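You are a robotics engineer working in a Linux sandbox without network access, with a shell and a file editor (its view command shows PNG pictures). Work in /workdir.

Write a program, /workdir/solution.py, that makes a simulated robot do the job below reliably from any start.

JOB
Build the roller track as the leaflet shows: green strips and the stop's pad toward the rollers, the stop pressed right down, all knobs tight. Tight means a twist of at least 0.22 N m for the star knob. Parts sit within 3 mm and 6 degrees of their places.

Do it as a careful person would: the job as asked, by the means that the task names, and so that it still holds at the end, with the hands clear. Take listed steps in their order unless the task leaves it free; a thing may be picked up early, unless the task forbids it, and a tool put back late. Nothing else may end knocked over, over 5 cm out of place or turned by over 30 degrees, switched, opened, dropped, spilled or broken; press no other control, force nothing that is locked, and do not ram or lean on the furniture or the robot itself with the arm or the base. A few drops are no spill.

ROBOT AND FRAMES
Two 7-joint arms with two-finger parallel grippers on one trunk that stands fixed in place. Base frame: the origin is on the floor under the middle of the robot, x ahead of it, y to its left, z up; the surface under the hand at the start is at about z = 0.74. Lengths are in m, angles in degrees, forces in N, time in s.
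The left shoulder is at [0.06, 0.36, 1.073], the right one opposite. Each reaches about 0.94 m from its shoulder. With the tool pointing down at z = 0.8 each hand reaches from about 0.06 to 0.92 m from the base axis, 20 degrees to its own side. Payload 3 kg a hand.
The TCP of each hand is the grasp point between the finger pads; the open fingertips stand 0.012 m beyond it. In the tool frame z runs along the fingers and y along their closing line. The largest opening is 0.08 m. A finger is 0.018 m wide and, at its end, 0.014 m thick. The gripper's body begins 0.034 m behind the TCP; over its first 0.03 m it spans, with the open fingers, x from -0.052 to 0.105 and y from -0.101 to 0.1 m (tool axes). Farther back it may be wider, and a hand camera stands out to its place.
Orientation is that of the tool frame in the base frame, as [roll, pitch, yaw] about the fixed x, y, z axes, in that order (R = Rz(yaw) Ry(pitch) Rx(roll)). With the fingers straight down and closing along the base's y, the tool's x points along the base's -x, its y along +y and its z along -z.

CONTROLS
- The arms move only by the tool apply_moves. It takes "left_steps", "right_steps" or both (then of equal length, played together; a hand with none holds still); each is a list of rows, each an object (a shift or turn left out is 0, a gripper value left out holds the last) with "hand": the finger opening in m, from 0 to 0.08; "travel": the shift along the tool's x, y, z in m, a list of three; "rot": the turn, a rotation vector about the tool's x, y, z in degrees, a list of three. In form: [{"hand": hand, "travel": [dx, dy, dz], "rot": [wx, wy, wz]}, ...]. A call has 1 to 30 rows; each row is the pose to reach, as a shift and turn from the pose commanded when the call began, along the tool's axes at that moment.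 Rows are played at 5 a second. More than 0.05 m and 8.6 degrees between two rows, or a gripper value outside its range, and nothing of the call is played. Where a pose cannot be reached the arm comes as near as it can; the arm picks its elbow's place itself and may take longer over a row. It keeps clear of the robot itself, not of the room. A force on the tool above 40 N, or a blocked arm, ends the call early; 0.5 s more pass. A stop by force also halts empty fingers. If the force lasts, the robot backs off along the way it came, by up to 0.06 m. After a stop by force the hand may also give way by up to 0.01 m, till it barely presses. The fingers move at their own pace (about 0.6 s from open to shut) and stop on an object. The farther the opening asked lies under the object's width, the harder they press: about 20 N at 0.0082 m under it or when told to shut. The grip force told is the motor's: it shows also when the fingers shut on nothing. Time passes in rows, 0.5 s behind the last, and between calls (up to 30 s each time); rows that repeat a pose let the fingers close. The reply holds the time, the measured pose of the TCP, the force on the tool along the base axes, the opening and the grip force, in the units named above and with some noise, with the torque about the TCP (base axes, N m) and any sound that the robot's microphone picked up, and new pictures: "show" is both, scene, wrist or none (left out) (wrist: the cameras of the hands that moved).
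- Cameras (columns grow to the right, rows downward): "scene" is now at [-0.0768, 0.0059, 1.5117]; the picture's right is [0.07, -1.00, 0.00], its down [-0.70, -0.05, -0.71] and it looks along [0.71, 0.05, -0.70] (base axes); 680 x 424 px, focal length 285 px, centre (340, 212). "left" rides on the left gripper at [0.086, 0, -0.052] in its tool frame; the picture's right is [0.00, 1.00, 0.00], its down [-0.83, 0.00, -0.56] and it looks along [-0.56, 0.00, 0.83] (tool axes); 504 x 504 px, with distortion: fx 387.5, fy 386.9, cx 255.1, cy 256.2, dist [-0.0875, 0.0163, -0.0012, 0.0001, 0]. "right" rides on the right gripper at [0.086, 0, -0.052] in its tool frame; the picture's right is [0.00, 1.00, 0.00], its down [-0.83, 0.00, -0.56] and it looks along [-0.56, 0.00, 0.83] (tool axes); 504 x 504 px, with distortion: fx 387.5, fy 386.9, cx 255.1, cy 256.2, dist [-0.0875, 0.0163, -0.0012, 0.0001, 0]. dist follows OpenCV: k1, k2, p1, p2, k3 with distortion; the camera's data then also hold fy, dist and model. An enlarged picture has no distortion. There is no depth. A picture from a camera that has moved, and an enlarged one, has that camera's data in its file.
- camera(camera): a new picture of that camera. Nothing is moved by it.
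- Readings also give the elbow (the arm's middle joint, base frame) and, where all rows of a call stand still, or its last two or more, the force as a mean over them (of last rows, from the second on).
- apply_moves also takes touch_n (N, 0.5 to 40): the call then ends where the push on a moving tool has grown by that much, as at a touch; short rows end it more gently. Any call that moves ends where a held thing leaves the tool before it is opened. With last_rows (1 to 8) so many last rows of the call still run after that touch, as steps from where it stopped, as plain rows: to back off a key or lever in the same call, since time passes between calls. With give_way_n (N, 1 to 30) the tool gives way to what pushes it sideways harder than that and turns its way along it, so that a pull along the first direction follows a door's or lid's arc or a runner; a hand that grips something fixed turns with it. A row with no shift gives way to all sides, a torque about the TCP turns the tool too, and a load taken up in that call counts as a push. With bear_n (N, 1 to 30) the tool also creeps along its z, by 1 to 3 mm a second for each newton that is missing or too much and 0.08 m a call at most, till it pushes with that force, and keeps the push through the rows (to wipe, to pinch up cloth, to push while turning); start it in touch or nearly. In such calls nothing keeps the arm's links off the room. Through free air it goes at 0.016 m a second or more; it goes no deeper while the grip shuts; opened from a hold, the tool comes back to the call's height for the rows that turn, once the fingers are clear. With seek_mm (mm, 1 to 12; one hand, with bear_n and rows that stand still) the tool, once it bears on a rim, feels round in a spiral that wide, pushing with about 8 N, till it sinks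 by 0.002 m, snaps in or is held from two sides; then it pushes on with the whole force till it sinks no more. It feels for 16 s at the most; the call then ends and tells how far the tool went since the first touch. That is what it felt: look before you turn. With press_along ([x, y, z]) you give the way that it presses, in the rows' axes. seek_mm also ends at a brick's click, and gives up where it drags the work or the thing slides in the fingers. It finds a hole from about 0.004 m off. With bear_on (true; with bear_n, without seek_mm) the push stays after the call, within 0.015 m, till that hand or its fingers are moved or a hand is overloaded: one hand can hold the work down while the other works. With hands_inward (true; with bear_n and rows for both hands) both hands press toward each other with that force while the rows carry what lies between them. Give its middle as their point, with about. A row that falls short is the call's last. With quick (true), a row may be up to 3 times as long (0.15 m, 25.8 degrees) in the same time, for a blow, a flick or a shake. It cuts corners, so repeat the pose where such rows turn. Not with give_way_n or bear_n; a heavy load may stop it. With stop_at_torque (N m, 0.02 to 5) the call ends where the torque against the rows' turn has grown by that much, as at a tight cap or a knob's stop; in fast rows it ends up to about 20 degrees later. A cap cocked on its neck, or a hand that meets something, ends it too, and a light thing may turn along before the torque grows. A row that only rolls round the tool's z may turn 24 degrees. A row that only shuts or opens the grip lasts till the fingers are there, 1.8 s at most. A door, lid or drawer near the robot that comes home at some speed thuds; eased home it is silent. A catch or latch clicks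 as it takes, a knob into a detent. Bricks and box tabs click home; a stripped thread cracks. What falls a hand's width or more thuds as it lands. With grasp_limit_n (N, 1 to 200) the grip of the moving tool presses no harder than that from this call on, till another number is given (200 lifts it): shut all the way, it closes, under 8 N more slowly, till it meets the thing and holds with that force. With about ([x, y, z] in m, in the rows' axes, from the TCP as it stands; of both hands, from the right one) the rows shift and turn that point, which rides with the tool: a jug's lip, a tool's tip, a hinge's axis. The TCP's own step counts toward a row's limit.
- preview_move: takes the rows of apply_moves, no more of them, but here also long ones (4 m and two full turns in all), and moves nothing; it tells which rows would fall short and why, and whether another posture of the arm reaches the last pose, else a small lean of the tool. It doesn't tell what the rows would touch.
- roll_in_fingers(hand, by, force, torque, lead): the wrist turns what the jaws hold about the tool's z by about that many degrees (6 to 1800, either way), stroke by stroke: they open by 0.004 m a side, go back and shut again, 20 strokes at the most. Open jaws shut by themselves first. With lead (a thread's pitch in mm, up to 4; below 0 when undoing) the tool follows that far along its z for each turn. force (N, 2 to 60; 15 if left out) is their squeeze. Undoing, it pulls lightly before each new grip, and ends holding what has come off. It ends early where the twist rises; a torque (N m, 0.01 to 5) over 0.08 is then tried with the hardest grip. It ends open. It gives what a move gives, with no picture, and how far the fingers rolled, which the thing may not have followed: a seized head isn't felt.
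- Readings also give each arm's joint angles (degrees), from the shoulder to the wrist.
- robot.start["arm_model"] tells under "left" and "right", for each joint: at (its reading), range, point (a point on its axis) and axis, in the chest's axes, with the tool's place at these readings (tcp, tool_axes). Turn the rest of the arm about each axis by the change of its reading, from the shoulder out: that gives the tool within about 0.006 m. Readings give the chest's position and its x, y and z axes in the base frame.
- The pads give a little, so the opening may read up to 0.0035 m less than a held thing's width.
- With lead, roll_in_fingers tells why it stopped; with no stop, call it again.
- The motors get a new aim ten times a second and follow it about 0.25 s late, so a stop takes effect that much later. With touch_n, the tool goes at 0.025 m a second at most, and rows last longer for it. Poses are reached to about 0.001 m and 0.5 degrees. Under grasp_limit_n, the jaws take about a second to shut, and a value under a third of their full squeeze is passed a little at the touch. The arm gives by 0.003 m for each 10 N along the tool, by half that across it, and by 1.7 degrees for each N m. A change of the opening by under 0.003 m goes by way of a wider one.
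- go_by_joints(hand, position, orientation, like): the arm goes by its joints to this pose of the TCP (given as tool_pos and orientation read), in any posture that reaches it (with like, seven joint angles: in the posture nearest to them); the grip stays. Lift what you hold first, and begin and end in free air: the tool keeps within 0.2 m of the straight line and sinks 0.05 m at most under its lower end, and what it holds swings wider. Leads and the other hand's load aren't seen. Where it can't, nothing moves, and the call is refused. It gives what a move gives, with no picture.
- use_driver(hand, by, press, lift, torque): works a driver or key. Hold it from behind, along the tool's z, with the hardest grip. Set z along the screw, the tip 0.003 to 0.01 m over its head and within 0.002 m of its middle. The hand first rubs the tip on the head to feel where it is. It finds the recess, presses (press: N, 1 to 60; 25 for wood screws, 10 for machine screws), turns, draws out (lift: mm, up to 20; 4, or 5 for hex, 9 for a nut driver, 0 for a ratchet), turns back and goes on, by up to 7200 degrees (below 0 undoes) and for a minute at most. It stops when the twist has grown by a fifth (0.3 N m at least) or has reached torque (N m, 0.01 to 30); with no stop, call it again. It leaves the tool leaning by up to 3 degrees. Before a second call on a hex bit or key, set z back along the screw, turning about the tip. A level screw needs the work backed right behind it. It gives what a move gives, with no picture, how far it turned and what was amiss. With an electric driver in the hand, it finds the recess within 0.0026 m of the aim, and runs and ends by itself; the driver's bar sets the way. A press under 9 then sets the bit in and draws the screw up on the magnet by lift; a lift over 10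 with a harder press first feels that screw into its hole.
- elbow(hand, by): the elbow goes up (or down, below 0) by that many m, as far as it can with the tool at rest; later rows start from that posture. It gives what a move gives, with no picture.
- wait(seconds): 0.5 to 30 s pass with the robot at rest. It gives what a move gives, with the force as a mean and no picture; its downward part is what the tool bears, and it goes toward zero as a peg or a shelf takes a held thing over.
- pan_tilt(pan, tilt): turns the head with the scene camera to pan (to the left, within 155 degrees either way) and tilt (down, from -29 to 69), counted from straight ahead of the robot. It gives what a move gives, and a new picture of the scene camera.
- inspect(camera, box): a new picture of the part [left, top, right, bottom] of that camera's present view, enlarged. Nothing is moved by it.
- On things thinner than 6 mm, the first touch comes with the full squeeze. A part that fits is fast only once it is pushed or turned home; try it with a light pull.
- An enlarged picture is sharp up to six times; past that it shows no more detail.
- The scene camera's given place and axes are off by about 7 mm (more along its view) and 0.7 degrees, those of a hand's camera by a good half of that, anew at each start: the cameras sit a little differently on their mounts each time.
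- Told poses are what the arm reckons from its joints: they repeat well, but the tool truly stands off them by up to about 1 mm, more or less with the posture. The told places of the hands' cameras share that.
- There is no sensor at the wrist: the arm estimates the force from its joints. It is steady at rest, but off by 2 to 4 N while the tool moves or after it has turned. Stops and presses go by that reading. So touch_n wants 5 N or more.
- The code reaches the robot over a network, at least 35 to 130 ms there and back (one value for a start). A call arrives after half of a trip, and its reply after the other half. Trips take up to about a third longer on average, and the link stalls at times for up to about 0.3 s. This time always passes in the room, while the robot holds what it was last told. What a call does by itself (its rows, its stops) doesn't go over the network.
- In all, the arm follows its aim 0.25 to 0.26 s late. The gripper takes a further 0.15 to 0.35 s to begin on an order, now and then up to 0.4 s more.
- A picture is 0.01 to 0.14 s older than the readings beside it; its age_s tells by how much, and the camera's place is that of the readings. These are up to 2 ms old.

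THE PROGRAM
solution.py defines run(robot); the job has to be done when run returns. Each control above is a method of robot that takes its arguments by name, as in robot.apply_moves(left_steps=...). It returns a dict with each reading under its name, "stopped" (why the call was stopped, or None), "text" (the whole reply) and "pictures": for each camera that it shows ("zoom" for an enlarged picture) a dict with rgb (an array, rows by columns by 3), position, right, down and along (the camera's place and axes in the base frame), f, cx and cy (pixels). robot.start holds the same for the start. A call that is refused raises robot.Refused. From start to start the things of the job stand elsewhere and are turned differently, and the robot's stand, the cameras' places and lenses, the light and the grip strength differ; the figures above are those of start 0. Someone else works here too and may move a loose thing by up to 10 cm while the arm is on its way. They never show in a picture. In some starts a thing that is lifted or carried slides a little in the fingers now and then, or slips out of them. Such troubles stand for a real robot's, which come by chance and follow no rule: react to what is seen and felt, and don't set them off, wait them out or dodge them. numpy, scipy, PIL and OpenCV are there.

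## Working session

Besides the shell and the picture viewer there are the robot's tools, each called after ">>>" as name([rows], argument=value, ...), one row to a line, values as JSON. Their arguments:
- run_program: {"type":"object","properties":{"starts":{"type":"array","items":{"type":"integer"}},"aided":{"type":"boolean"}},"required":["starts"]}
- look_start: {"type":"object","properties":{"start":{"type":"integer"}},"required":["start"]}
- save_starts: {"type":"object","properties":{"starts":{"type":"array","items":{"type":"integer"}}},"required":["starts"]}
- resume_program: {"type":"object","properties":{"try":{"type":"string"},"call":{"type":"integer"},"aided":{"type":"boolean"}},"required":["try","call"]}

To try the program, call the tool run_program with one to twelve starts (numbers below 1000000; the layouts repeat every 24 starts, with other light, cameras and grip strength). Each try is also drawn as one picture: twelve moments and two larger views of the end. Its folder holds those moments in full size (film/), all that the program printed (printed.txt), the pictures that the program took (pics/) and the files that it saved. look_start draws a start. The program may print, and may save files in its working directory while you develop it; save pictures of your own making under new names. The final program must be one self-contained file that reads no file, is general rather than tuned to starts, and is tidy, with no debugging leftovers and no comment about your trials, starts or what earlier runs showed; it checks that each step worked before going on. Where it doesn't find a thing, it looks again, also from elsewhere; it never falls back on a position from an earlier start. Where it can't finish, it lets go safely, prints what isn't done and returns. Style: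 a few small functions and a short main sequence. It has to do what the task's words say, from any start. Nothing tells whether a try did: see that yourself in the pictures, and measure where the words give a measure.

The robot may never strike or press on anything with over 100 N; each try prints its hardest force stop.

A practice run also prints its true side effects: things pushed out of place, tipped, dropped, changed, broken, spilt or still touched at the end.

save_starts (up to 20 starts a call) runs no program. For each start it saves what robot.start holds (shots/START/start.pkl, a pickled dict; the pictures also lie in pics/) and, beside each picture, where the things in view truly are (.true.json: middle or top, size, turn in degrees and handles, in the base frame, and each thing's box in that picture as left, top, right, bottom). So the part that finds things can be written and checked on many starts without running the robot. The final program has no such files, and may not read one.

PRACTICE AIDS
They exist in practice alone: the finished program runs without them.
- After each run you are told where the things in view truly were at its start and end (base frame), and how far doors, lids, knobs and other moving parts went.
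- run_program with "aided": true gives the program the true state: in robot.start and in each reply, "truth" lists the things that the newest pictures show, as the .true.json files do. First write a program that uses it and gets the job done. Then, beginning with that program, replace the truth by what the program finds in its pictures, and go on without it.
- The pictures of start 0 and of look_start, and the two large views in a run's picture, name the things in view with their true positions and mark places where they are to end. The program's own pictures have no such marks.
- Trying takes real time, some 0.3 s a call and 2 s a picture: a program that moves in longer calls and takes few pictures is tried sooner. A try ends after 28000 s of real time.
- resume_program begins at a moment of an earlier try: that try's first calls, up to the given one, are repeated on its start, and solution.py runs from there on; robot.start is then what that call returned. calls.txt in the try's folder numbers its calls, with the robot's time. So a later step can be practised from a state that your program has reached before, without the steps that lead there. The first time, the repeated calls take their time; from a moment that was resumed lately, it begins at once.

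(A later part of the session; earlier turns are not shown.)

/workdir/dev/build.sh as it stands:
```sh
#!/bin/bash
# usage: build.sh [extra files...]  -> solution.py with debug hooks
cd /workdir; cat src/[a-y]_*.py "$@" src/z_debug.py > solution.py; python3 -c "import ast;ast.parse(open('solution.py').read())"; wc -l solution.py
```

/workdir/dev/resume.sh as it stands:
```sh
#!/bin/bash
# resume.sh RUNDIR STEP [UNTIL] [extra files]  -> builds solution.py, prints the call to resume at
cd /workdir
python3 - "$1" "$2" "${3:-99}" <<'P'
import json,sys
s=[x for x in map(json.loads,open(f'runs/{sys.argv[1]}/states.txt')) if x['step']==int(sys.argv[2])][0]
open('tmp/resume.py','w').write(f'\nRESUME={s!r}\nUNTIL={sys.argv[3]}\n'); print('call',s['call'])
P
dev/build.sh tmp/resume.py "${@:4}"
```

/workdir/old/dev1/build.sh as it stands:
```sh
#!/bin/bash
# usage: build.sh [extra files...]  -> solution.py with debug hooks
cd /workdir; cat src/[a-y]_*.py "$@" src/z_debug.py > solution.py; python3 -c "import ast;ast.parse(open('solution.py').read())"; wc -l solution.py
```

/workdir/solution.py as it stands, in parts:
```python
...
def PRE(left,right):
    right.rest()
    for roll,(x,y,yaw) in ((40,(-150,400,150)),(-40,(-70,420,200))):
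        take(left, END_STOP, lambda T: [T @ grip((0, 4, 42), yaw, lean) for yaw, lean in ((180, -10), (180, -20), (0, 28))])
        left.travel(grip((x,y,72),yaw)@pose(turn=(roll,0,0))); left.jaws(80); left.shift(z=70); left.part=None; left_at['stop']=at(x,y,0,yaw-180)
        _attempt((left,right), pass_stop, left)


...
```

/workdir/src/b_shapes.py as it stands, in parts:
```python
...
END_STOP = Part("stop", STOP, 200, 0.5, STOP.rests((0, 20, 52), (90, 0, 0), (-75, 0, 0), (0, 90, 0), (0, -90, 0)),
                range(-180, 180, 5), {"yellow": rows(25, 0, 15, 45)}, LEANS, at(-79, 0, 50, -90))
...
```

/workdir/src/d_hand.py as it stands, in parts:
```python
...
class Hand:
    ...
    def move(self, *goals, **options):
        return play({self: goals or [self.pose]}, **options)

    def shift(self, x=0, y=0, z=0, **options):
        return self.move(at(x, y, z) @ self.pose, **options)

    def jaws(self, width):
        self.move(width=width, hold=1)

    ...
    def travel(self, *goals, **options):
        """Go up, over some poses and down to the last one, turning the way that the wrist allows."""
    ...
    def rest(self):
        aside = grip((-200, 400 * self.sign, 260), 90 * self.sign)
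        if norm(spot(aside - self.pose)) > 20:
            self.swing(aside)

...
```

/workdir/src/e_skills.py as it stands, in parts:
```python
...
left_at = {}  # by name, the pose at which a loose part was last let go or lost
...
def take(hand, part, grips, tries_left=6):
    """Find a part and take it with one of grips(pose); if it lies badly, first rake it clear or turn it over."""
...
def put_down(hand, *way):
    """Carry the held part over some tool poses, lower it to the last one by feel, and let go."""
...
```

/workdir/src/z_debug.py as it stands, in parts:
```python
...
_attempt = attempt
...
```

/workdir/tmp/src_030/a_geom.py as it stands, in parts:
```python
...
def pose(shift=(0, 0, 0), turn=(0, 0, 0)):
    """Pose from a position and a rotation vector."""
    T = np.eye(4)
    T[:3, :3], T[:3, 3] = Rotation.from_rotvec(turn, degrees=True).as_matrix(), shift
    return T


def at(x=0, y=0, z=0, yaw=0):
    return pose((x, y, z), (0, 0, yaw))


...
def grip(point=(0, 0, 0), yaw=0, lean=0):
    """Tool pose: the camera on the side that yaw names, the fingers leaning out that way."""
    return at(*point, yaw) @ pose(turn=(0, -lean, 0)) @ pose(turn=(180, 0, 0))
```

>>> resume_program(try="030_start85", call=140)

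```text
start 85: the program ran to its end; ended at 340 s after 54 calls; force stops 0; side effects: none; picture: runs/033_start85/film.png
truly, at the start (base frame, m): steel roller middle [0.83, 0.347, 0.76], turned -98.0 degrees; steel roller middle [0.815, 0.232, 0.76], turned -98.0 degrees; steel roller middle [0.807, -0.245, 0.76], turned -89.0 degrees; steel roller middle [0.808, -0.303, 0.76], turned -89.0 degrees; brake roller middle [0.823, 0.289, 0.76], turned -98.0 degrees; steel roller middle [0.809, -0.361, 0.76], turned -89.0 degrees; guide rail middle [0.665, 0.17, 0.75], turned -95.0 degrees; guide rail middle [0.595, -0.246, 0.75], turned -76.0 degrees; star knob middle [0.64, -0.474, 0.751], turned -78.0 degrees; star knob middle [0.695, -0.332, 0.751], turned -79.0 degrees; star knob middle [0.7, -0.453, 0.751], turned -87.0 degrees; star knob middle [0.878, -0.458, 0.751], turned -94.0 degrees; end stop middle [0.64, 0.385, 0.766], turned -120.0 degrees
truly, at the end (base frame, m): steel roller middle [0.827, 0.152, 0.78], turned -90.0 degrees; steel roller middle [0.827, 0.096, 0.78], turned -90.0 degrees; steel roller middle [0.828, -0.128, 0.78], turned -90.0 degrees; steel roller middle [0.827, -0.016, 0.78], turned -90.0 degrees; brake roller middle [0.827, -0.072, 0.78], turned -90.0 degrees; steel roller middle [0.827, 0.04, 0.78], turned -90.0 degrees; guide rail middle [0.665, 0.17, 0.75], turned -95.0 degrees; guide rail middle [0.595, -0.246, 0.75], turned -76.0 degrees; star knob middle [0.64, -0.474, 0.751], turned -78.0 degrees; star knob middle [0.695, -0.332, 0.751], turned -79.0 degrees; star knob middle [0.7, -0.453, 0.751], turned -87.0 degrees; star knob middle [0.878, -0.458, 0.751], turned -94.0 degrees; end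 stop middle [0.752, 0.012, 0.816], turned 180.0 degrees; roller cradle middle [0.808, -0.301, 0.749], turned -89.0 degrees; roller cradle middle [0.822, 0.285, 0.749], turned -97.0 degrees
Not done: pass_stop, fit_stop, press_stop, fit_far_rail, fit_near_rail, pass_knob, start_knob, tighten_knob
```

```bash
cd /workdir; dev/lb 033_start85 150 420 | cut -c1-128 | grep -v "w 80\|w 79" | head -90
```

```text
 #150 l 266.3 [-185.6 374.4 42.4] 150.7 9.9 F [0.2 1.3 1.2] w 47.3 0.1
  grasp 0151_l STOP n2 d [0.1 0.3 0] [0 0.1 0] at [-187.7 371.8 0.5] [0 0.1 -29.4] q 0.72
 #152 l 268.3 [-185.5 374.4 42.5] 150.7 10 F [1.4 0.7 0.2] w 31.9 28.1
 #153 l 270.9 [-150 400 72.1] 149.8 40.2 F [-0.5 1.2 1] w 31.9 28.4
 seen 0157_l stop [-165.5 364.6 0.4]-34:0.84
 #158 l 278.5 [-163.3 368 87.2] 146.2 9.6 F [0.6 0.9 0.2] w 47.9 0.1
 #159 l 280.9 [-163.8 367.7 42.7] 146.2 9.5 F [-0.3 -0.9 0.6] w 47.9 0.1
  grasp 0160_l STOP n2 d [-0.2 0.3 0] [0 0 0] at [-165.7 365 0.4] [0 0.2 -33.6] q 0.70
 #161 l 282.6 [-163.5 367.9 43.1] 146.2 10 F [-0.4 -0.1 3.1] w 31.9 28
 #162 l 287.6 [-74.4 -0.4 119.4] 90.1 10.1 F [-0.6 -1.9 -1.9] w 31.9 27.6
  m 0163_l STOP n2 d [-0.4 -1.9 0.5] [-0.4 0 -0.1] at [-78.8 -2.2 77.2] [-0.5 0 -89.9] q 0.65 F[0 0.4 0.4]0.80
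 #164 l 289.4 [-75.6 1.8 100.1] 89.6 10.1 F [-2 -1.8 -1.5] w 31.9 28.2
  m 0165_l STOP n2 d [0 0.1 -0.4] [0.1 0.1 -0.2] at [-79.7 0.2 57.5] [-0.1 -0.3 -90.5] q 0.64 F[0 0.5 0.3]0.74
 #166 l 291.4 [-75.3 1.7 92.4] 89.5 10.1 F [0 0.7 1.5] w 31.9 28.1
  m 0167_l STOP n2 d [0.1 -0.3 0.1] [-0.1 0 0.1] at [-79.4 -0.2 49.9] [-0.3 -0.3 -90.5] q 0.66 F[0.3 0.7 0.2]0.76
 #168 l 293.2 [-75.6 1.6 90.8] 89.6 9.6 F [0.1 0 0] w 42 0.1
 #169 l 294.6 [-74.8 1.7 150.9] 89.6 9.6 F [-0.1 -0.2 -0.5] w 42 0.1
 seen 0171_l stop [-79.6 0.5 50.4]-90:0.82
 #172 l 302.1 [-75.4 0.2 137.4] 89.6 9.8 F [-0.1 0.4 0.2] w 47.9 0.1
 #173 l 304.5 [-75.5 0.6 91.7] 89.6 9.8 F [0.6 0.4 -0.1] w 47.9 0.2
  grasp 0174_l STOP n2 d [-0.1 -0.3 -0.7] [0.1 0.1 0] at [-79.7 0.2 49.7] [0 0.2 -90.4] q 0.66
 #175 l 306.6 [-75.5 0.7 91.8] 89.6 9.8 F [0.3 0.4 0.3] w 31.9 28.2
 #176 l 311.8 [-69 419.6 70.7] -160.1 40 F [3.8 1.8 -1.6] w 31.9 27.6
 seen 0180_l stop [-93.8 444 0.1]23:0.90
 #181 l 319.6 [-95.2 448.1 86.5] -157.4 9.8 F [3.8 2.6 1.7] w 47.9 0.1
 #182 l 322.1 [-94.8 448.3 41.9] -157.3 9.7 F [0.2 -1.4 -1.4] w 47.9 0.1
  grasp 0183_l STOP n2 d [0.1 0.6 0.4] [0 0.1 -0.2] at [-93.7 444.6 0.4] [-0.1 0.1 22.4] q 0.68
 #184 l 323.6 [-94.9 448.1 41.7] -157.4 9.7 F [0.1 -1.9 -1.4] w 31.9 28
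 #185 l 329 [-75.1 -0.6 118.1] 90.4 9.6 F [-2.5 -2.3 -3.6] w 31.9 28.2
  m 0186_l STOP n2 d [-0.3 -2.6 0.1] [-0.4 0 0.2] at [-79.2 -2.9 77] [-0.1 -0.2 -89.6] q 0.60 F[0 0.4 0.2]0.82
 #187 l 330.9 [-74.9 2.1 99] 89.9 9.6 F [-3.7 -2.7 -4.1] w 31.9 27.7
  m 0188_l STOP n2 d [-0.1 -0.2 0] [0 0 0] at [-79.1 -0.4 57.9] [-0.1 -0.1 -90.1] q 0.60 F[0 0.8 0.3]0.76
 #189 l 332.9 [-74.4 2.2 90.9] 89.9 9.6 F [0.4 -0.4 1.9] w 31.9 28.2
  m 0190_l STOP n2 d [0 -0.1 0.1] [-0.2 0.1 0] at [-78.5 -0.4 49.9] [-0.3 -0.3 -90.1] q 0.61 F[0 0.6 0.2]0.69
 #191 l 334.8 [-74.7 2.6 89.1] 89.9 9.6 F [0.4 -1.9 0.1] w 42 0.1
 #192 l 336.4 [-75.3 2.2 149.5] 89.9 9.6 F [0.2 0.9 0.9] w 42 0.1
END 194 14:38:33
```

```bash
cd /workdir/dev && sed -i 's/((40,(-150,400,150)),(-40,(-70,420,200)))/((80,(-150,400,150)),(-80,(-70,420,200)))/; s/grip((x,y,72),yaw)/grip((x,y,125),yaw)/; s/left.shift(z=70); left.part/left.move(left.pose@at(z=-60),step=45); left.shift(z=70); left.move(grip((x,y,200),yaw)); left.part/' ../tmp/x.py && cat > ../tmp/x.py <<'E'

CAP=420
def PRE(left,right):
    right.rest()
    for side,(x,y,yaw) in ((1,(-150,400,150)),(-1,(-70,420,200))):
        take(left, END_STOP, lambda T: [T @ grip((0, 4, 42), yaw, lean) for yaw, lean in ((180, -10), (180, -20), (0, 28))])
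        G=grip((x,y,42),yaw,-10); put_down(left,G)
        left.move(G@at(0,-40*side,-50),width=0,hold=3); left.move(G@at(0,-40*side,-16)); left.move(G@at(0,15*side,-16),step=5); left.shift(z=70)
        _attempt((left,right), pass_stop, left)
E
./resume.sh 030_start85 8 8 tmp/x.py
```

```text
call 140
1121 solution.py
```

>>> resume_program(try="030_start85", call=140)

```text
start 85: the program ran to its end; ended at 360 s after 64 calls; force stops 0; side effects: none; picture: runs/034_start85/film.png
truly, at the start (base frame, m): steel roller middle [0.83, 0.347, 0.76], turned -98.0 degrees; steel roller middle [0.815, 0.232, 0.76], turned -98.0 degrees; steel roller middle [0.807, -0.245, 0.76], turned -89.0 degrees; steel roller middle [0.808, -0.303, 0.76], turned -89.0 degrees; brake roller middle [0.823, 0.289, 0.76], turned -98.0 degrees; steel roller middle [0.809, -0.361, 0.76], turned -89.0 degrees; guide rail middle [0.665, 0.17, 0.75], turned -95.0 degrees; guide rail middle [0.595, -0.246, 0.75], turned -76.0 degrees; star knob middle [0.64, -0.474, 0.751], turned -78.0 degrees; star knob middle [0.695, -0.332, 0.751], turned -79.0 degrees; star knob middle [0.7, -0.453, 0.751], turned -87.0 degrees; star knob middle [0.878, -0.458, 0.751], turned -94.0 degrees; end stop middle [0.64, 0.385, 0.766], turned -120.0 degrees
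truly, at the end (base frame, m): steel roller middle [0.827, 0.152, 0.78], turned -90.0 degrees; steel roller middle [0.827, 0.096, 0.78], turned -90.0 degrees; steel roller middle [0.828, -0.128, 0.78], turned -90.0 degrees; steel roller middle [0.827, -0.016, 0.78], turned -90.0 degrees; brake roller middle [0.827, -0.072, 0.78], turned -90.0 degrees; steel roller middle [0.827, 0.04, 0.78], turned -90.0 degrees; guide rail middle [0.665, 0.17, 0.75], turned -95.0 degrees; guide rail middle [0.595, -0.246, 0.75], turned -76.0 degrees; star knob middle [0.64, -0.474, 0.751], turned -78.0 degrees; star knob middle [0.695, -0.332, 0.751], turned -79.0 degrees; star knob middle [0.7, -0.453, 0.751], turned -87.0 degrees; star knob middle [0.878, -0.458, 0.751], turned -94.0 degrees; end stop middle [0.753, 0.012, 0.816], turned -180.0 degrees; roller cradle middle [0.808, -0.301, 0.749], turned -89.0 degrees; roller cradle middle [0.822, 0.285, 0.749], turned -97.0 degrees
Not done: pass_stop, fit_stop, press_stop, fit_far_rail, fit_near_rail, pass_knob, start_knob, tighten_knob
```

```bash
cd /workdir; d=$(ls -d runs/* | tail -1); echo $d; dev/lb ${d#runs/} 160 420 | cut -c1-128 | grep -v "w 80\|w 79" | head -70
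```

```text
runs/034_start85
 #160 l 279.9 [-145.1 414.1 127.6] 149.7 9.7 F [0.4 2.7 0.6] w 0 19.6
 seen 0162_l stop [-131.2 434.4 0.3]-30:0.89
 #163 l 285.4 [-129 438.5 87.1] 149.6 9.6 F [-1.7 1 1.2] w 47.6 0.1
 #164 l 287.8 [-128.9 438.2 43] 149.6 9.6 F [1 -0.1 -0.8] w 47.6 0.1
  grasp 0165_l STOP n2 d [-0.1 0 0.3] [0 0 -0.2] at [-131.2 434.4 0.6] [-0.1 0.1 -30.5] q 0.67
 #166 l 289.4 [-128.8 438.2 42.9] 149.6 9.6 F [0.4 -0.5 -0.3] w 31.9 28.2
 #167 l 294.8 [-75.3 0.1 121.1] 90.2 9.9 F [-0.8 -1.3 -3.1] w 31.9 27.8
  m 0168_l STOP n2 d [-0.6 -1.8 -0.2] [-0.4 0 0.2] at [-79.3 -1.8 78.6] [-0.1 -0.7 -89.8] q 0.65 F[0.1 0.5 0.4]0.80
 #169 l 296.7 [-74.7 1.3 100.7] 90.2 9.3 F [0 -1.1 -2.9] w 31.9 28
  m 0170_l STOP n2 d [0.1 -0.2 0] [0 0 0] at [-79 -0.3 58.3] [0 0.1 -89.8] q 0.65 F[0.1 0.7 0.4]0.63
 #171 l 298.7 [-74.4 1.3 92.2] 90.2 9.6 F [-0.1 0.4 1.4] w 31.9 28.1
  m 0172_l STOP n2 d [0 0.1 0] [-0.1 0 0] at [-78.7 -0.4 49.8] [-0.3 -0.2 -89.8] q 0.65 F[0.3 0.8 0.3]0.72
 #173 l 300.6 [-74.5 1 91] 89.8 9.3 F [-0.1 0.1 0.6] w 42 0.1
 #174 l 302.2 [-74.8 1.1 151] 89.8 9.3 F [-1.7 0 -0.3] w 42 0.2
 seen 0176_l stop [-78.3 0.8 50.4]-90:0.86
 #177 l 309.8 [-74.6 0.9 136.7] 89.7 9.8 F [-0.6 -0.8 0.5] w 47.9 0.1
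 #178 l 312.2 [-74.6 0.6 92.7] 89.7 9.8 F [0.5 1.7 -0.8] w 47.9 0
  grasp 0179_l STOP n2 d [0.3 -0.2 -0.5] [0.1 0.1 0.1] at [-77.9 0.5 49.9] [0 0.1 -90.1] q 0.67
 #180 l 313.9 [-74.6 0.6 92.8] 89.7 9.8 F [1 1.6 -1.1] w 31.9 27.9
 #181 l 319.1 [-71.5 420.3 60.7] -160.1 10 F [3.6 4.1 0] w 31.9 28.2
 #182 l 320.8 [-70.9 419.7 43.3] -160.1 10.2 F [-0.3 -0.7 1.4] w 31.9 28
 #183 l 323 [-71.1 419.6 43.3] -160.1 10.2 F [-1.1 -2.9 -1.9] w 42 0
 #184 l 324.4 [-71.6 419.8 100.9] -160.1 10.2 F [-0.6 -1 -2] w 42 0.1
 #185 l 326.3 [-91.6 454.9 91.4] -159.7 9.5 F [-1.2 -0.8 -1.3] w 0 21.9
 #186 l 327.2 [-86.1 456.5 56.4] -160.2 9.9 F [-0.9 -1.5 -2.1] w 0 21.2
 #187 l 330 [-67.6 405.6 58.3] -160.2 10.1 F [-1.7 -1.3 -1.7] w 0 21.6
 #188 l 331.1 [-67.4 405.4 128.5] -159.7 10.2 F [0.8 -0.7 -1.2] w 0 21.8
 seen 0190_l stop [-56.7 373.5 0.3]21:0.50
 #191 l 340.6 [-58.1 377.6 87.1] -159.2 9.9 F [-0.6 -0.4 -0.8] w 47.6 0
 #192 l 343 [-58.2 377.8 41.8] -159.2 9.9 F [0.5 -1.4 -1.1] w 47.6 0
  grasp 0193_l STOP n2 d [0.2 -0.1 0.2] [0 0.1 -1] at [-56.4 373.4 0.4] [0 0.1 20] q 0.69
 #194 l 344.6 [-58.2 377.6 41.9] -159.2 9.9 F [-0.5 -1.6 -0.8] w 32.2 28.1
 #195 l 349.8 [-74.1 0.4 120.3] 91.1 10.3 F [-2.6 -2.3 -2.1] w 31.9 27.6
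  m 0196_l STOP n2 d [-0.6 -2.8 -0.6] [-0.5 0 0.6] at [-78.3 -3 78.3] [-0.6 -0.6 -89.2] q 0.64 F[0 0.6 0.2]0.82
 #197 l 351.6 [-74.4 3 100.2] 90.1 9.3 F [-3.7 -3.4 -1.6] w 31.9 27.9
  m 0198_l STOP n2 d [0 -0.3 -0.1] [0.1 0 0.1] at [-78.6 0.2 58] [0.4 0.2 -90.1] q 0.62 F[0.1 0.7 0.3]0.68
 #199 l 353.6 [-74.5 2.6 92] 90.1 9.5 F [-0.9 0.8 0.5] w 31.9 27.5
  m 0200_l STOP n2 d [0.2 0.1 0.3] [-0.1 -0.1 0] at [-78.6 -0.2 50.1] [0.1 0 -90] q 0.64 F[0.2 0.8 0.2]0.70
 #201 l 355.5 [-75 2.6 90.8] 90.1 9.5 F [0.3 0.8 -0.4] w 42 0
 #202 l 356.9 [-75.1 2.7 151.2] 90.1 9.5 F [0.2 2.2 -1.3] w 42 0.1
END 204 14:50:39
```

```bash
cd /workdir/dev && cat > ../tmp/x.py <<'E'

CAP=380
def PRE(left,right):
    right.rest()
    for way,(x,y) in (((180,-10),(-60,400)),((0,5),(-20,430))):
        take(left, END_STOP, lambda T: [T @ grip((0, 4, 42), *way)])
        G=grip((x,y,150),90); left.travel(G); left.move(at(z=-35)@G@pose(turn=(-85,0,0)),hold=1); left.jaws(80); left.move(at(z=8)@left.pose@pose(turn=(28,0,0))); left.move(left.pose@at(z=-90)); left.move(at(-60,0,30)@G)
        left.part=None; left_at['stop']=at(x,y)
        _attempt((left,right), pass_stop, left)
E
sed -i 's/left.jaws(80); left.move(at(z=8)@left.pose@pose(turn=(28,0,0))); left.move(left.pose@at(z=-90))/left.move(left.pose,left.pose@at(z=-90),width=80)/' ../tmp/x.py; ./resume.sh 030_start85 8 8 tmp/x.py
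```

```text
call 140
1121 solution.py
```

>>> resume_program(try="030_start85", call=140)

```text
start 85: the program ran to its end; ended at 276 s after 14 calls; force stops 0; side effects: rt stop is still touched; picture: runs/035_start85/film.png
truly, at the start (base frame, m): steel roller middle [0.83, 0.347, 0.76], turned -98.0 degrees; steel roller middle [0.815, 0.232, 0.76], turned -98.0 degrees; steel roller middle [0.807, -0.245, 0.76], turned -89.0 degrees; steel roller middle [0.808, -0.303, 0.76], turned -89.0 degrees; brake roller middle [0.823, 0.289, 0.76], turned -98.0 degrees; steel roller middle [0.809, -0.361, 0.76], turned -89.0 degrees; guide rail middle [0.665, 0.17, 0.75], turned -95.0 degrees; guide rail middle [0.595, -0.246, 0.75], turned -76.0 degrees; star knob middle [0.64, -0.474, 0.751], turned -78.0 degrees; star knob middle [0.695, -0.332, 0.751], turned -79.0 degrees; star knob middle [0.7, -0.453, 0.751], turned -87.0 degrees; star knob middle [0.878, -0.458, 0.751], turned -94.0 degrees; end stop middle [0.64, 0.385, 0.766], turned -120.0 degrees
truly, at the end (base frame, m): steel roller middle [0.827, 0.152, 0.78], turned -90.0 degrees; steel roller middle [0.827, 0.096, 0.78], turned -90.0 degrees; steel roller middle [0.828, -0.128, 0.78], turned -90.0 degrees; steel roller middle [0.827, -0.016, 0.78], turned -90.0 degrees; brake roller middle [0.827, -0.072, 0.78], turned -90.0 degrees; steel roller middle [0.827, 0.04, 0.78], turned -90.0 degrees; guide rail middle [0.665, 0.17, 0.75], turned -95.0 degrees; guide rail middle [0.595, -0.246, 0.75], turned -76.0 degrees; star knob middle [0.64, -0.474, 0.751], turned -78.0 degrees; star knob middle [0.695, -0.332, 0.751], turned -79.0 degrees; star knob middle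 [0.7, -0.453, 0.751], turned -87.0 degrees; star knob middle [0.878, -0.458, 0.751], turned -94.0 degrees; end stop middle [0.781, 0.413, 0.856], turned -180.0 degrees; roller cradle middle [0.822, 0.285, 0.749], turned -97.0 degrees; roller cradle middle [0.808, -0.301, 0.749], turned -89.0 degrees
")
    ~~~~~^^^^^^^^^^^^^^^^^^^^^^^^^^^^^^^^^^^^^^^^^^^^^^^^^^^^^^^^^^^^^^^^^^^^^^^^^^^^^^^^^^^^^^^^^^^^^
  File "solution.py", line 1079, in check
    _check(c, text)
    ~~~~~~^^^^^^^^^
  File "solution.py", line 23, in check
    raise Trouble(complaint)
<run_path>.Trouble: a pose is out of reach
```

```bash
cd /workdir; d=$(ls -d runs/* | tail -1); echo $d; dev/lb ${d#runs/} 153 420 x | cut -c1-128 | grep -v "^  m" | head -50
```

```text
runs/035_start85
TROUBLE 154 a pose is out of reach
Traceback (most recent call last):
 File "solution.py", line 1118, in run
 try: _run(Counting(robot))
 ~~~~^^^^^^^^^^^^^^^^^
 File "solution.py", line 993, in run
 steps = job(*hands)
 File "solution.py", line 1102, in job
 if 'PRE' in globals(): PRE(*hands)
 ~~~^^^^^^^^
 File "solution.py", line 1013, in PRE
 G=grip((x,y,150),90); left.travel(G); left.move(at(z=-35)@G@pose(turn=(-85,0,0)),hold=1); left.move(left.pose,left.pose@at(z=-9
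 ~~~~~~~~~^^^^^^^^^^^^^^^^^^^^^^^^^^^^^^^^^^^^^^^^^
 File "solution.py", line 452, in move
 return play({self: goals or [self.pose]}, **options)
 File "solution.py", line 427, in play
 check(all(norm(spot(hand.pose - paths[hand][-1])) < 8 for hand in plan), "a pose is out of reach")
 ~~~~~^^^^^^^^^^^^^^^^^^^^^^^^^^^^^^^^^^^^^^^^^^^^^^^^^^^^^^^^^^^^^^^^^^^^^^^^^^^^^^^^^^^^^^^^^^^^^
 File "solution.py", line 1079, in check
 _check(c, text)
 ~~~~~~^^^^^^^^^
 File "solution.py", line 23, in check
 raise Trouble(complaint)
<run_path>.Trouble: a pose is out of reach

END 154 14:54:54
```

```bash
cd /workdir && dev/build.sh && wc -l src/*.py solution.py && rm -rf tmp/src_036 && cp -r src tmp/src_036 && ls runs | tail -8
```

```text
1109 solution.py
    80 src/a_geom.py
   137 src/b_shapes.py
   184 src/c_vision.py
   109 src/d_hand.py
   241 src/e_skills.py
   252 src/f_steps.py
   106 src/z_debug.py
  1109 solution.py
  2218 total
030_start93
030_start94
030_start95
031_start84
032_start84
033_start85
034_start85
035_start85
```

```bash
cd /workdir && cat src/a_geom.py src/b_shapes.py src/c_vision.py
```

```text
"""Build the roller track: six rollers, the end stop, two guide rails and four star knobs.

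Parts are found by fitting models of their edges to the pictures of the hand cameras.
Poses are 4 x 4 matrices in the axes of the track's frame: the origin on the table between the four studs,
x away from the robot, y to its left. Lengths are in mm, angles in degrees.
"""
from collections import namedtuple
from contextlib import suppress

import cv2
import numpy as np
from numpy.linalg import inv, norm
from scipy.spatial import ConvexHull
from scipy.spatial.transform import Rotation


class Trouble(Exception):
    """A step did not work."""


def check(condition, complaint):
    if not condition:
        raise Trouble(complaint)


# ---------------------------------------------------------------- poses

def pose(shift=(0, 0, 0), turn=(0, 0, 0)):
    """Pose from a position and a rotation vector."""
    T = np.eye(4)
    T[:3, :3], T[:3, 3] = Rotation.from_rotvec(turn, degrees=True).as_matrix(), shift
    return T


def at(x=0, y=0, z=0, yaw=0):
    return pose((x, y, z), (0, 0, yaw))


def spot(T):
    return T[:3, 3].copy()


def turn_of(T):
    return Rotation.from_matrix(T[:3, :3]).as_rotvec(degrees=True)


def yaw_of(T):
    return np.degrees(np.arctan2(T[1, 0], T[0, 0]))


def lean_of(T):
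    return np.degrees(np.arcsin(T[2, 0]))


def turned(T, yaw, point=(0, 0, 0)):
    """T turned about the vertical through one of its points."""
    return at(*apply(T, point), yaw) @ at(*-apply(T, point)) @ T


def between(T, other, share):
    return pose(spot(T) + share * spot(other - T), share * turn_of(other @ inv(T))) @ pose(turn=turn_of(T))


def wrap(angle, period=360):
    return (angle + period / 2) % period - period / 2


def apply(T, points):
    return np.asarray(points) @ T[:3, :3].T + T[:3, 3]


def unit(v):
    return v / np.maximum(norm(v, axis=-1, keepdims=True), 1e-12)


def grip(point=(0, 0, 0), yaw=0, lean=0):
    """Tool pose: the camera on the side that yaw names, the fingers leaning out that way."""
    return at(*point, yaw) @ pose(turn=(0, -lean, 0)) @ pose(turn=(180, 0, 0))


# ---------------------------------------------------------------- models of the parts

def circle(radius, x=0, y=0, corners=24):
    angle = np.linspace(0, 2 * np.pi, corners, endpoint=False)
    return np.c_[x + radius * np.cos(angle), y + radius * np.sin(angle)]


def oblong(x0, x1, y0, y1):
    return [(x0, y0), (x1, y0), (x1, y1), (x0, y1)]


def bevelled(x, y, bevel):
    half = np.array([(x, y - bevel), (x - bevel, y), (bevel - x, y), (-x, y - bevel)])
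    return np.r_[half, -half]


def solid(*levels, axis=2):
    """Corners of a solid whose outlines, given with their heights, are stacked along an axis."""
    return np.array([np.roll(np.c_[outline, np.full(len(outline), height)], axis + 1, axis=1)
                     for outline, height in levels], float)


def prism(outline, low, high, axis=2):
    return solid((outline, low), (outline, high), axis=axis)


class Shape:
    """A few solids, with points every step along their edges, and the rims of holes in the first one's top or the second one's bottom."""

    def __init__(self, step, *solids, holes=(), crease=32):
        self.crease = np.cos(np.radians(crease))  # a blunter edge shows only as part of the outline
        self.hulls = [np.unique(ConvexHull(s.reshape(-1, 3)).equations.round(5), axis=0) for s in solids]
        edges = [((x + radius * c, radius * s, z), (-s, c, 0), (0, 0, up), (0, 0, up / 9), int(up < 0))
                 for x, z, radius, up in holes for c, s in circle(1, corners=16)]
        for number, s in enumerate(solids):
            beside = np.roll(s, -1, 1)
            walls = unit(np.cross(beside[1:] - s[:-1], s[1:] - beside[:-1]))
            lid = np.broadcast_to(unit(np.cross(s[0], beside[0]).sum(0)), s[:1].shape)
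            faces = np.concatenate([-lid, walls, lid])
            for group in (s, beside, faces[:-1], faces[1:]), (s[:-1], s[1:], walls, np.roll(walls, 1, 1)):
                for a, b, face, other in np.stack(group, 2).reshape(-1, 4, 3):
                    for point in np.linspace(a, b, int(norm(b - a) / step) + 3)[1:-1]:
                        edges.append((point, unit(b - a), face, other, number))
        points, _, face, other, _ = edges = [np.array(column) for column in zip(*edges)]
        seam = sum(self.depth(points + a * face + b * other) > 0 for a in (-0.2, 0.2) for b in (-0.2, 0.2)) == 2
        self.points, *self.directions, self.owner = [column[~seam] for column in edges]
        self.middle = (points.min(0) + points.max(0)) / 2

    def add(self, shape, T):
        """Take in another shape that stands at T."""
        self.points = np.r_[self.points, apply(T, shape.points)]
        self.directions = [np.r_[own, new @ T[:3, :3].T] for own, new in zip(self.directions, shape.directions)]
        self.owner = np.r_[self.owner, shape.owner + len(self.hulls)]
        self.hulls += [hull @ inv(T) for hull in shape.hulls]

    def depth(self, points):
        """How deep points lie inside; below 0 for those outside."""
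        return -np.min([(points @ hull[:, :3].T + hull[:, 3]).max(1) for hull in self.hulls], 0)

    def hides(self, eye, points, owner=-1):
        """Which points lie behind one of the solids, their own apart."""
        hidden = np.zeros(len(points), bool)
        for number, hull in enumerate(self.hulls):
            out, rate = points @ hull[:, :3].T + hull[:, 3] + 0.2, (eye - points) @ hull[:, :3].T + 1e-9
            enters, leaves = np.where(rate < 0, -out / rate, 0).max(1), np.where(rate > 0, -out / rate, 1).min(1)
            hidden |= (enters.clip(0) < leaves) & (owner != number)
        return hidden

    def edges(self, eye):
        """Points and directions of the outline and the sharp edges that show from eye."""
        sight, (along, face, other) = unit(eye - self.points), self.directions
        front, also = (face * sight).sum(1) > 0, (other * sight).sum(1) > 0
        sharp = (face * other).sum(1) < self.crease
        shown = np.flatnonzero(((front != also) | front & sharp) & (abs((sight * along).sum(1)) < 0.95))
        shown = shown[~self.hides(eye, self.points[shown], self.owner[shown])]
        return self.points[shown], along[shown]

    def bottom(self, T):
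        return apply(T, self.points)[:, 2].min()

    def rests(self, levels, *turns):
        """Poses in which the shape may lie on these levels with its middle over the origin: upright first, then turned."""
        centred = [pose(turn=(x, y, 0)) @ at(yaw=spin) @ pose(-self.middle) for x, y, spin in ((0, 0, 0), *turns)]
        return [at(z=level - self.bottom(T)) @ T for level in levels for T in centred]


def frame_shape():
    solids = [prism(oblong(-66, 66, -205.5, -176), 10, 36)] + [prism(oblong(-108, 108, y, y + 36), 0, 8) for y in (-201, 126)]
    for x in -90, 66:
        solids.append(prism(oblong(x, x + 24, -205.5, 168), 8, 36))
        for y in range(-168, 169, 56):
            tooth = np.array([(-23.4, 36), (23.4, 36), (23.4, 46.4), (21.2, 50), (-21.2, 50), (-23.4, 46.4)]) + (y, 0)
            tooth[:, 0] = np.where(tooth[:, 0] < -168, -205.5, np.minimum(tooth[:, 0], 168))
            solids.append(prism(tooth, x, x + 24, axis=0))
    for x, y, top in [(x, y, 80) for x in (-79, 79) for y in (-112, 112)] + [(-35, -190, 52), (35, -190, 52)]:
        solids.append(solid(*[(circle(radius, x, y, 12), z) for radius, z in ((3.8, 36), (3.8, top - 2), (3, top))]))
    return Shape(6, *solids)


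def star(radius):
    phase = np.arange(72) * np.pi / 6
    return circle(radius + 1.42 * np.cos(phase) + 0.15 * np.cos(2 * phase), corners=72)


TRACK = frame_shape()
FINGER = Shape(99, solid((oblong(-13, 13, -1, 32), -40), (oblong(-10.5, 10.5, -1.5, 17), 13)))
GRIPPER = Shape(12, solid((oblong(-32, 32, -104, 104), -70), (oblong(-22, 22, -103, 103), -36)),
                prism(oblong(-52, 105, -30, 30), -70, -39), solid((oblong(-10, 10, -54, 54), -36), (oblong(-10, 10, -38, 38), 12)))
ROLLER = Shape(4, prism(circle(15, corners=36), -59.8, 59.8, 0), prism(circle(12.9), -64.2, 64.2, 0),
               prism(circle(3.9, corners=16), -77.8, 77.8, 0))
STOP = Shape(3, prism(bevelled(55, 12.1, 2), 0, 52), prism(oblong(-44.3, 44.3, 12, 19.6), 27.6, 48.7),
             holes=[(-35, 51, 4.1, 1), (35, 51, 4.1, 1)])
RAIL = Shape(4, prism(bevelled(156, 11, 2), 0, 20), prism([(156, 11), (146, 16.7), (-146, 16.7), (-156, 11)], 8, 19.4),
             holes=[(-112, 18.8, 4.4, 1), (112, 18.8, 4.4, 1)])
KNOB = Shape(3, solid((star(14), 8), (star(15.5), 9.6), (star(15.5), 19.8), (star(13.3), 22)), prism(circle(9), 0, 8),
             holes=[(0, 21, 4.3, 1), (0, 0.6, 4.3, -1)], crease=70)


def rows(half, y, *heights):
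    return np.array([(x, y, z) for x in np.linspace(-half, half, 15) for z in heights])


# sight: from how far the camera sees all of it; sure: the quality of fit that proves it; rests: how it may lie, as laid out first;
# marks: coloured points of its solids; tilts: of the hand, to turn it over; spare: the place for that, if not where it lies;
# slack: how far it may be off in the fingers, along and about the tool's axes
Part = namedtuple("Part", "name shape sight sure rests yaws marks tilts spare slack", defaults=((), None, (3, 1.5, 3, 1, 4, 1)))
TUMBLES = [(180, 0, 0)] + [(tilt, 0, spin) for tilt in (52, 155, 25) for spin in (0, 30)]
LEANS = [(0, lean, 0) for lean in (0, -28, 27, 52, 62)]
STEEL_ROLLER = Part("steel roller", ROLLER, 230, 0.39, ROLLER.rests((3, 13, 25, 38), (0, 14, 0), (0, -14, 0)),
                    range(-88, 90, 4), {"grey": rows(50, 0, 0)})
BRAKE_ROLLER = STEEL_ROLLER._replace(name="red roller", marks={"red": rows(50, 0, 0)})
END_STOP = Part("stop", STOP, 200, 0.5, STOP.rests((0, 20, 52), (90, 0, 0), (-75, 0, 0), (0, 90, 0), (0, -90, 0)),
                range(-180, 180, 5), {"yellow": rows(25, 0, 15, 45)}, LEANS, at(-79, 0, 50, -90))
GUIDE_RAIL = Part("rail", RAIL, 330, 0.6, RAIL.rests((0, 55), (-53, 0, 0), (-90, 0, 0), (90, 0, 0), *[(0, tilt, 0) for tilt in (9, -9, 18, -18)]),
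                  range(-180, 180, 2), {"grey": rows(100, 0, *range(3, 20, 2)), "green": rows(140, 14.5, 12, 15, 18)}, [(roll, 0, 0) for roll in (0, 25, -25, 50, -50)])
STAR_KNOB = Part("knob", KNOB, 170, 0.45, KNOB.rests((0,), *TUMBLES, (90, 0, 0), (90, 0, 30)) + KNOB.rests((46, 70), *TUMBLES),
                 range(-180, 180, 15), {}, LEANS, at(-180), (2, 1, 2, 0.3, 0.3, 0.3))
# ---------------------------------------------------------------- vision

LYING = (4, 4, 2, 0.3, 0.3, 4)  # how far a part may be off, along and about the frame's axes


def sample(image, pixels):
    pixels = pixels.astype(np.float32)
    return cv2.remap(image, pixels[..., 0], pixels[..., 1], cv2.INTER_LINEAR, borderMode=cv2.BORDER_REPLICATE)


class View:
    """A picture without distortion, its camera's pose, and the (shape, pose) pairs that cover parts of it."""

    def __init__(self, picture, frame, mount, cover):
        self.lens = np.array([[picture["f"], 0, picture["cx"]], [0, picture.get("fy", picture["f"]), picture["cy"]], [0, 0, 1]])
        axes = np.c_[picture["right"], picture["down"], picture["along"]]
        self.pose = inv(frame) @ pose(1000 * np.array(picture["position"]), turn_of(axes)) @ mount
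        image = cv2.undistort(np.float32(picture["rgb"]), self.lens, np.float64(picture.get("dist", np.zeros(5))))
        self.rgb, self.cover = cv2.GaussianBlur(image, (0, 0), 0.6), cover
        self.image = self.rgb - 80 * np.exp(-self.rgb / 40)  # more contrast in the dark
        self.heeded = np.pad(np.ones_like(image[5:-5, 5:-5, 0]), 5)

    def project(self, points):
        rays = apply(inv(self.pose), points) @ self.lens.T
        return rays[..., :2] / np.maximum(rays[..., 2:], 1)

    def ignore(self, shape):
        """Pay no more heed to the edges of a shape that stands at the origin."""
        points, _ = shape.edges(spot(self.pose))
        for pixel, distance in zip(self.project(points).round().astype(int).tolist(), norm(points - spot(self.pose), axis=1)):
            cv2.circle(self.heeded, pixel, round(3.5 * self.lens[0, 0] / distance), 0, -1)

    def shows(self, points):
        shown = sample(self.heeded, self.project(points)[None])[0] == 1
        for shape, T in self.cover:
            shown &= ~shape.hides(spot(inv(T) @ self.pose), apply(inv(T), points))
        return shown

    def colours(self, points):
        cast = np.median(self.rgb[::8, ::8], (0, 1)) + 10
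        red, green, blue = ((sample(self.rgb, self.project(points)[None])[0] + 10) / cast).T
        tests = {"green": green > 1.2 * red, "red": red > 1.6 * green, "yellow": green > 1.27 * blue, "black": green < 0.6}
        return np.select(list(tests.values()), list(tests), "grey")

    def outline(self, shape, T):
        """The edge points of a shape at T that face the camera, with their normals in the picture."""
        points, along = shape.edges(spot(inv(T) @ self.pose))
        tangent = unit(self.project(apply(T, points + along)) - self.project(apply(T, points)))
        return points, tangent[:, ::-1] * (1, -1)

    def match(self, shape, T, reach):
        """Pair edge points with picture edges up to reach pixels off; also tell how well they agree, 0 to 1."""
        points, normals = self.outline(shape, T)
        shown = self.shows(apply(T, points))
        points, normals = points[shown], normals[shown]
        if len(points) < 12:
            return points[:0], normals[:0], normals[:0], 0
        pixels, steps = self.project(apply(T, points)), np.arange(-reach - 1, reach + 1.1, 0.5)
        line = pixels[:, None] + normals[:, None] * steps[:, None]
        profiles = np.array([sample(self.image, line + side * normals[:, None, ::-1] * (1, -1)) for side in (-1, 0, 1)])
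        slope = norm((profiles[:, :, 2:] - profiles[:, :, :-2]).mean(0), axis=-1)
        askew = norm(profiles[2] - profiles[0], axis=-1)[:, 2:-2] / 2
        before, here, after = slope[:, :-2], slope[:, 1:-1], slope[:, 2:]
        peaks = here * ((here > before) & (here >= after) & (here > 8)) * np.exp(-(steps[2:-2] / reach) ** 2)
        rows = np.flatnonzero(peaks.any(1))
        best = rows, peaks[rows].argmax(1)
        off = steps[best[1] + 2] + (before - after)[best] / (before - 2 * here + after)[best] / 4
        agree = np.isin(np.arange(len(points)), rows[(abs(off) < 1.3) & (askew[best] < 0.35 * here[best])])
        return points[rows], pixels[rows] + normals[rows] * off[:, None], normals[rows], agreement(normals, agree)


def agreement(normals, agree):
    """The share of edges that agree; the direction in which it is least counts most."""
    some, every = (normals.T * agree) @ normals + 2 * agree.mean() * np.eye(2), normals.T @ normals + 2 * np.eye(2)
    shares = np.linalg.eigvals(inv(every) @ some).real
    return np.cbrt(shares.prod() * shares.min())


def adjust(model, spread, reach):
    """Find the small numbers x for which model(x), a list of (view, shape, pose), fits the pictures."""
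    spread = np.array(spread, float)
    x = np.zeros(len(spread))
    for reach in np.geomspace(reach, 2, 7):
        matches = [view.match(shape, T, reach) for view, shape, T in model(x * spread)]

        def misses(x):
            return np.concatenate([((view.project(apply(T, points)) - pixels) * normals).sum(1)
                                   for (view, _, T), (points, pixels, normals, _) in zip(model(x * spread), matches)])

        miss, step = misses(x), 0 * x
        slopes = np.array([(misses(x + d) - miss) / 0.01 for d in 0.01 * np.eye(len(x))])
        for _ in range(8):
            weighted = 0.2 * slopes / (1 + ((miss + step @ slopes) * 4 / reach) ** 2)
            step = -np.linalg.solve(weighted @ slopes.T + np.eye(len(x)), weighted @ miss + x)
        x = x + step
    return x * spread, np.mean([match[3] for match in matches])


def fit(views, shape, T, spread, reach=8, axes=None):
    """Refine a pose that may be off by spread along and about some axes, else those of the frame."""
    axes = at(*spot(T)) if axes is None else axes

    def moved(x):
        return axes @ pose(x[:3], x[3:]) @ inv(axes) @ T

    x, quality = adjust(lambda x: [(view, shape, moved(x)) for view in views], spread, reach)
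    return moved(x), quality


def edge_maps(view, width):
    """For eight directions, how clear an edge lies within width pixels of each pixel."""
    dx, dy = [cv2.Sobel(view.image, -1, *order) / 8 for order in ((1, 0), (0, 1))]
    strength, maps = norm(np.hypot(dx, dy), axis=2) + 1e-3, []
    for angle in np.arange(8) * np.pi / 8:
        across = norm(dx * np.cos(angle) + dy * np.sin(angle), axis=2)
        clear = view.heeded * np.float32((across / strength) ** 8 * across ** 2 / (across ** 2 + 12 ** 2))
        maps.append(cv2.blur(cv2.dilate(clear, np.ones((width, width))), (3, 3)))
    return np.pad(maps, ((0, 0), (1, 1), (1, 1)), constant_values=0.2)


def likeness(view, maps, shape, T, shifts):
    """For each shift from T, how much of the shape's outline lies on edges; a few points sort out the hopeless ones first."""
    (points, normals), camera, score = view.outline(shape, T), view.lens @ inv(view.pose)[:3], np.ones(len(shifts))
    for count in 20, 120:
        some, hopeful = np.linspace(0, len(points) - 1, count).astype(int), score > 0.25
        direction = np.round(np.arctan2(*normals[some].T[::-1]) * 8 / np.pi).astype(int) % 8
        u, v, depth = np.float32(camera[:, :3] @ shifts[hopeful].T)[..., None] + np.float32(apply(camera @ T, points[some]).T)[:, None]
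        rows, columns = [(c / depth + 1.5).astype(int).clip(0, size - 1) for c, size in zip((v, u), maps.shape[1:])]
        rarity = np.float32(np.bincount(direction)[direction] ** -0.4)
        score[hopeful] = maps[direction, rows, columns] @ rarity / rarity.sum()
    return score


def search(view, shape, T, span, yaws, step, count):
    """The count most likely poses of a shape that is shifted from T by up to span and turned by one of yaws."""
    line = np.arange(-span, span + 1, step)
    shifts = np.stack(np.meshgrid(line, line, 0), -1).reshape(-1, 3)
    maps = edge_maps(view, int(step * view.lens[0, 0] / norm(spot(T) - spot(view.pose)) / 2) * 2 + 1)
    found, best = [], []
    for yaw in yaws:
        score = likeness(view, maps, shape, turned(T, yaw, shape.middle), shifts).reshape(len(line), -1)
        for peak in np.flatnonzero((score == cv2.dilate(score, np.ones((5, 5)))) & (score > 0.25)):
            found.append((score.flat[peak], yaw, shifts[peak]))
    for _, yaw, shift in sorted(found, key=lambda f: -f[0])[:40 * count]:
        if all(norm(shift - other) > 2 * step or abs(wrap(yaw - turn)) > 90 for turn, other in best):
            best.append((yaw, shift))
    return [pose(shift) @ turned(T, yaw, shape.middle) for yaw, shift in best[:count]]


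def coloured(view, part, T):
    """Whether the picture shows the colours of a part at T; a strip or pad may cover the body, and the body them."""
    for owner, (colour, marks) in enumerate(part.marks.items()):
        covered = part.shape.hides(spot(inv(T) @ view.pose), marks, owner) & (part.shape is not ROLLER)
        if np.mean(covered | (view.colours(apply(T, marks)) == colour)) < 0.6:
            return False
    return True


def plausible(view, shape, T):
    """Whether a loose part at T is in sight, stays out of the track, and is borne by the track or the table."""
    points = apply(T, shape.points)
    in_sight = view.shows(apply(T, view.outline(shape, T)[0])).mean() > 0.4 and TRACK.hides(spot(view.pose), points).mean() < 0.5
    sunk = TRACK.depth(0.7 * points + 0.3 * points.mean(0)) > 2
    return in_sight and sunk.mean() < 0.05 and -7 < shape.bottom(T) < (80 if off_frame(points).min() < 0 else 25)


def recognise(view, part, point, span, count, rests):
    """Where the picture shows loose parts of a kind within span of a point: (pose, quality), the best first."""
    eye, fallen, fits, found = spot(view.pose), (4, 4, 5) + 3 * (max(4, 0.6 * part.yaws.step),), [], []
    view.ignore(TRACK)
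    for rest in rests:
        spread, doubt = (LYING, 0.03 * (rest is not part.rests[0])) if rest[2, 2] > 0.99 else (fallen, 0.1)
        x, y, _ = eye + (point - eye) * (apply(rest, part.shape.middle) - eye)[2] / (point - eye)[2]
        for T in search(view, part.shape, at(x, y) @ rest, span, part.yaws, min(part.sight / 65, span / 16), count):
            T, quality = fit([view], part.shape, T, spread, 6)
            if quality - doubt > part.sure - 0.12 and coloured(view, part, T) and plausible(view, part.shape, T):
                fits.append((T, quality - doubt))
        if span < part.sight / 2 and any(quality > part.sure + 0.22 for _, quality in fits):
            break
    for T, quality in sorted(fits, key=lambda fitted: -fitted[1]):
        middles = view.project([apply(other, part.shape.middle) for other, _ in found + [(T, quality)]])
        if (norm(middles[:-1] - middles[-1], axis=1) > 20).all():
            found.append((T, quality))
    return found
```

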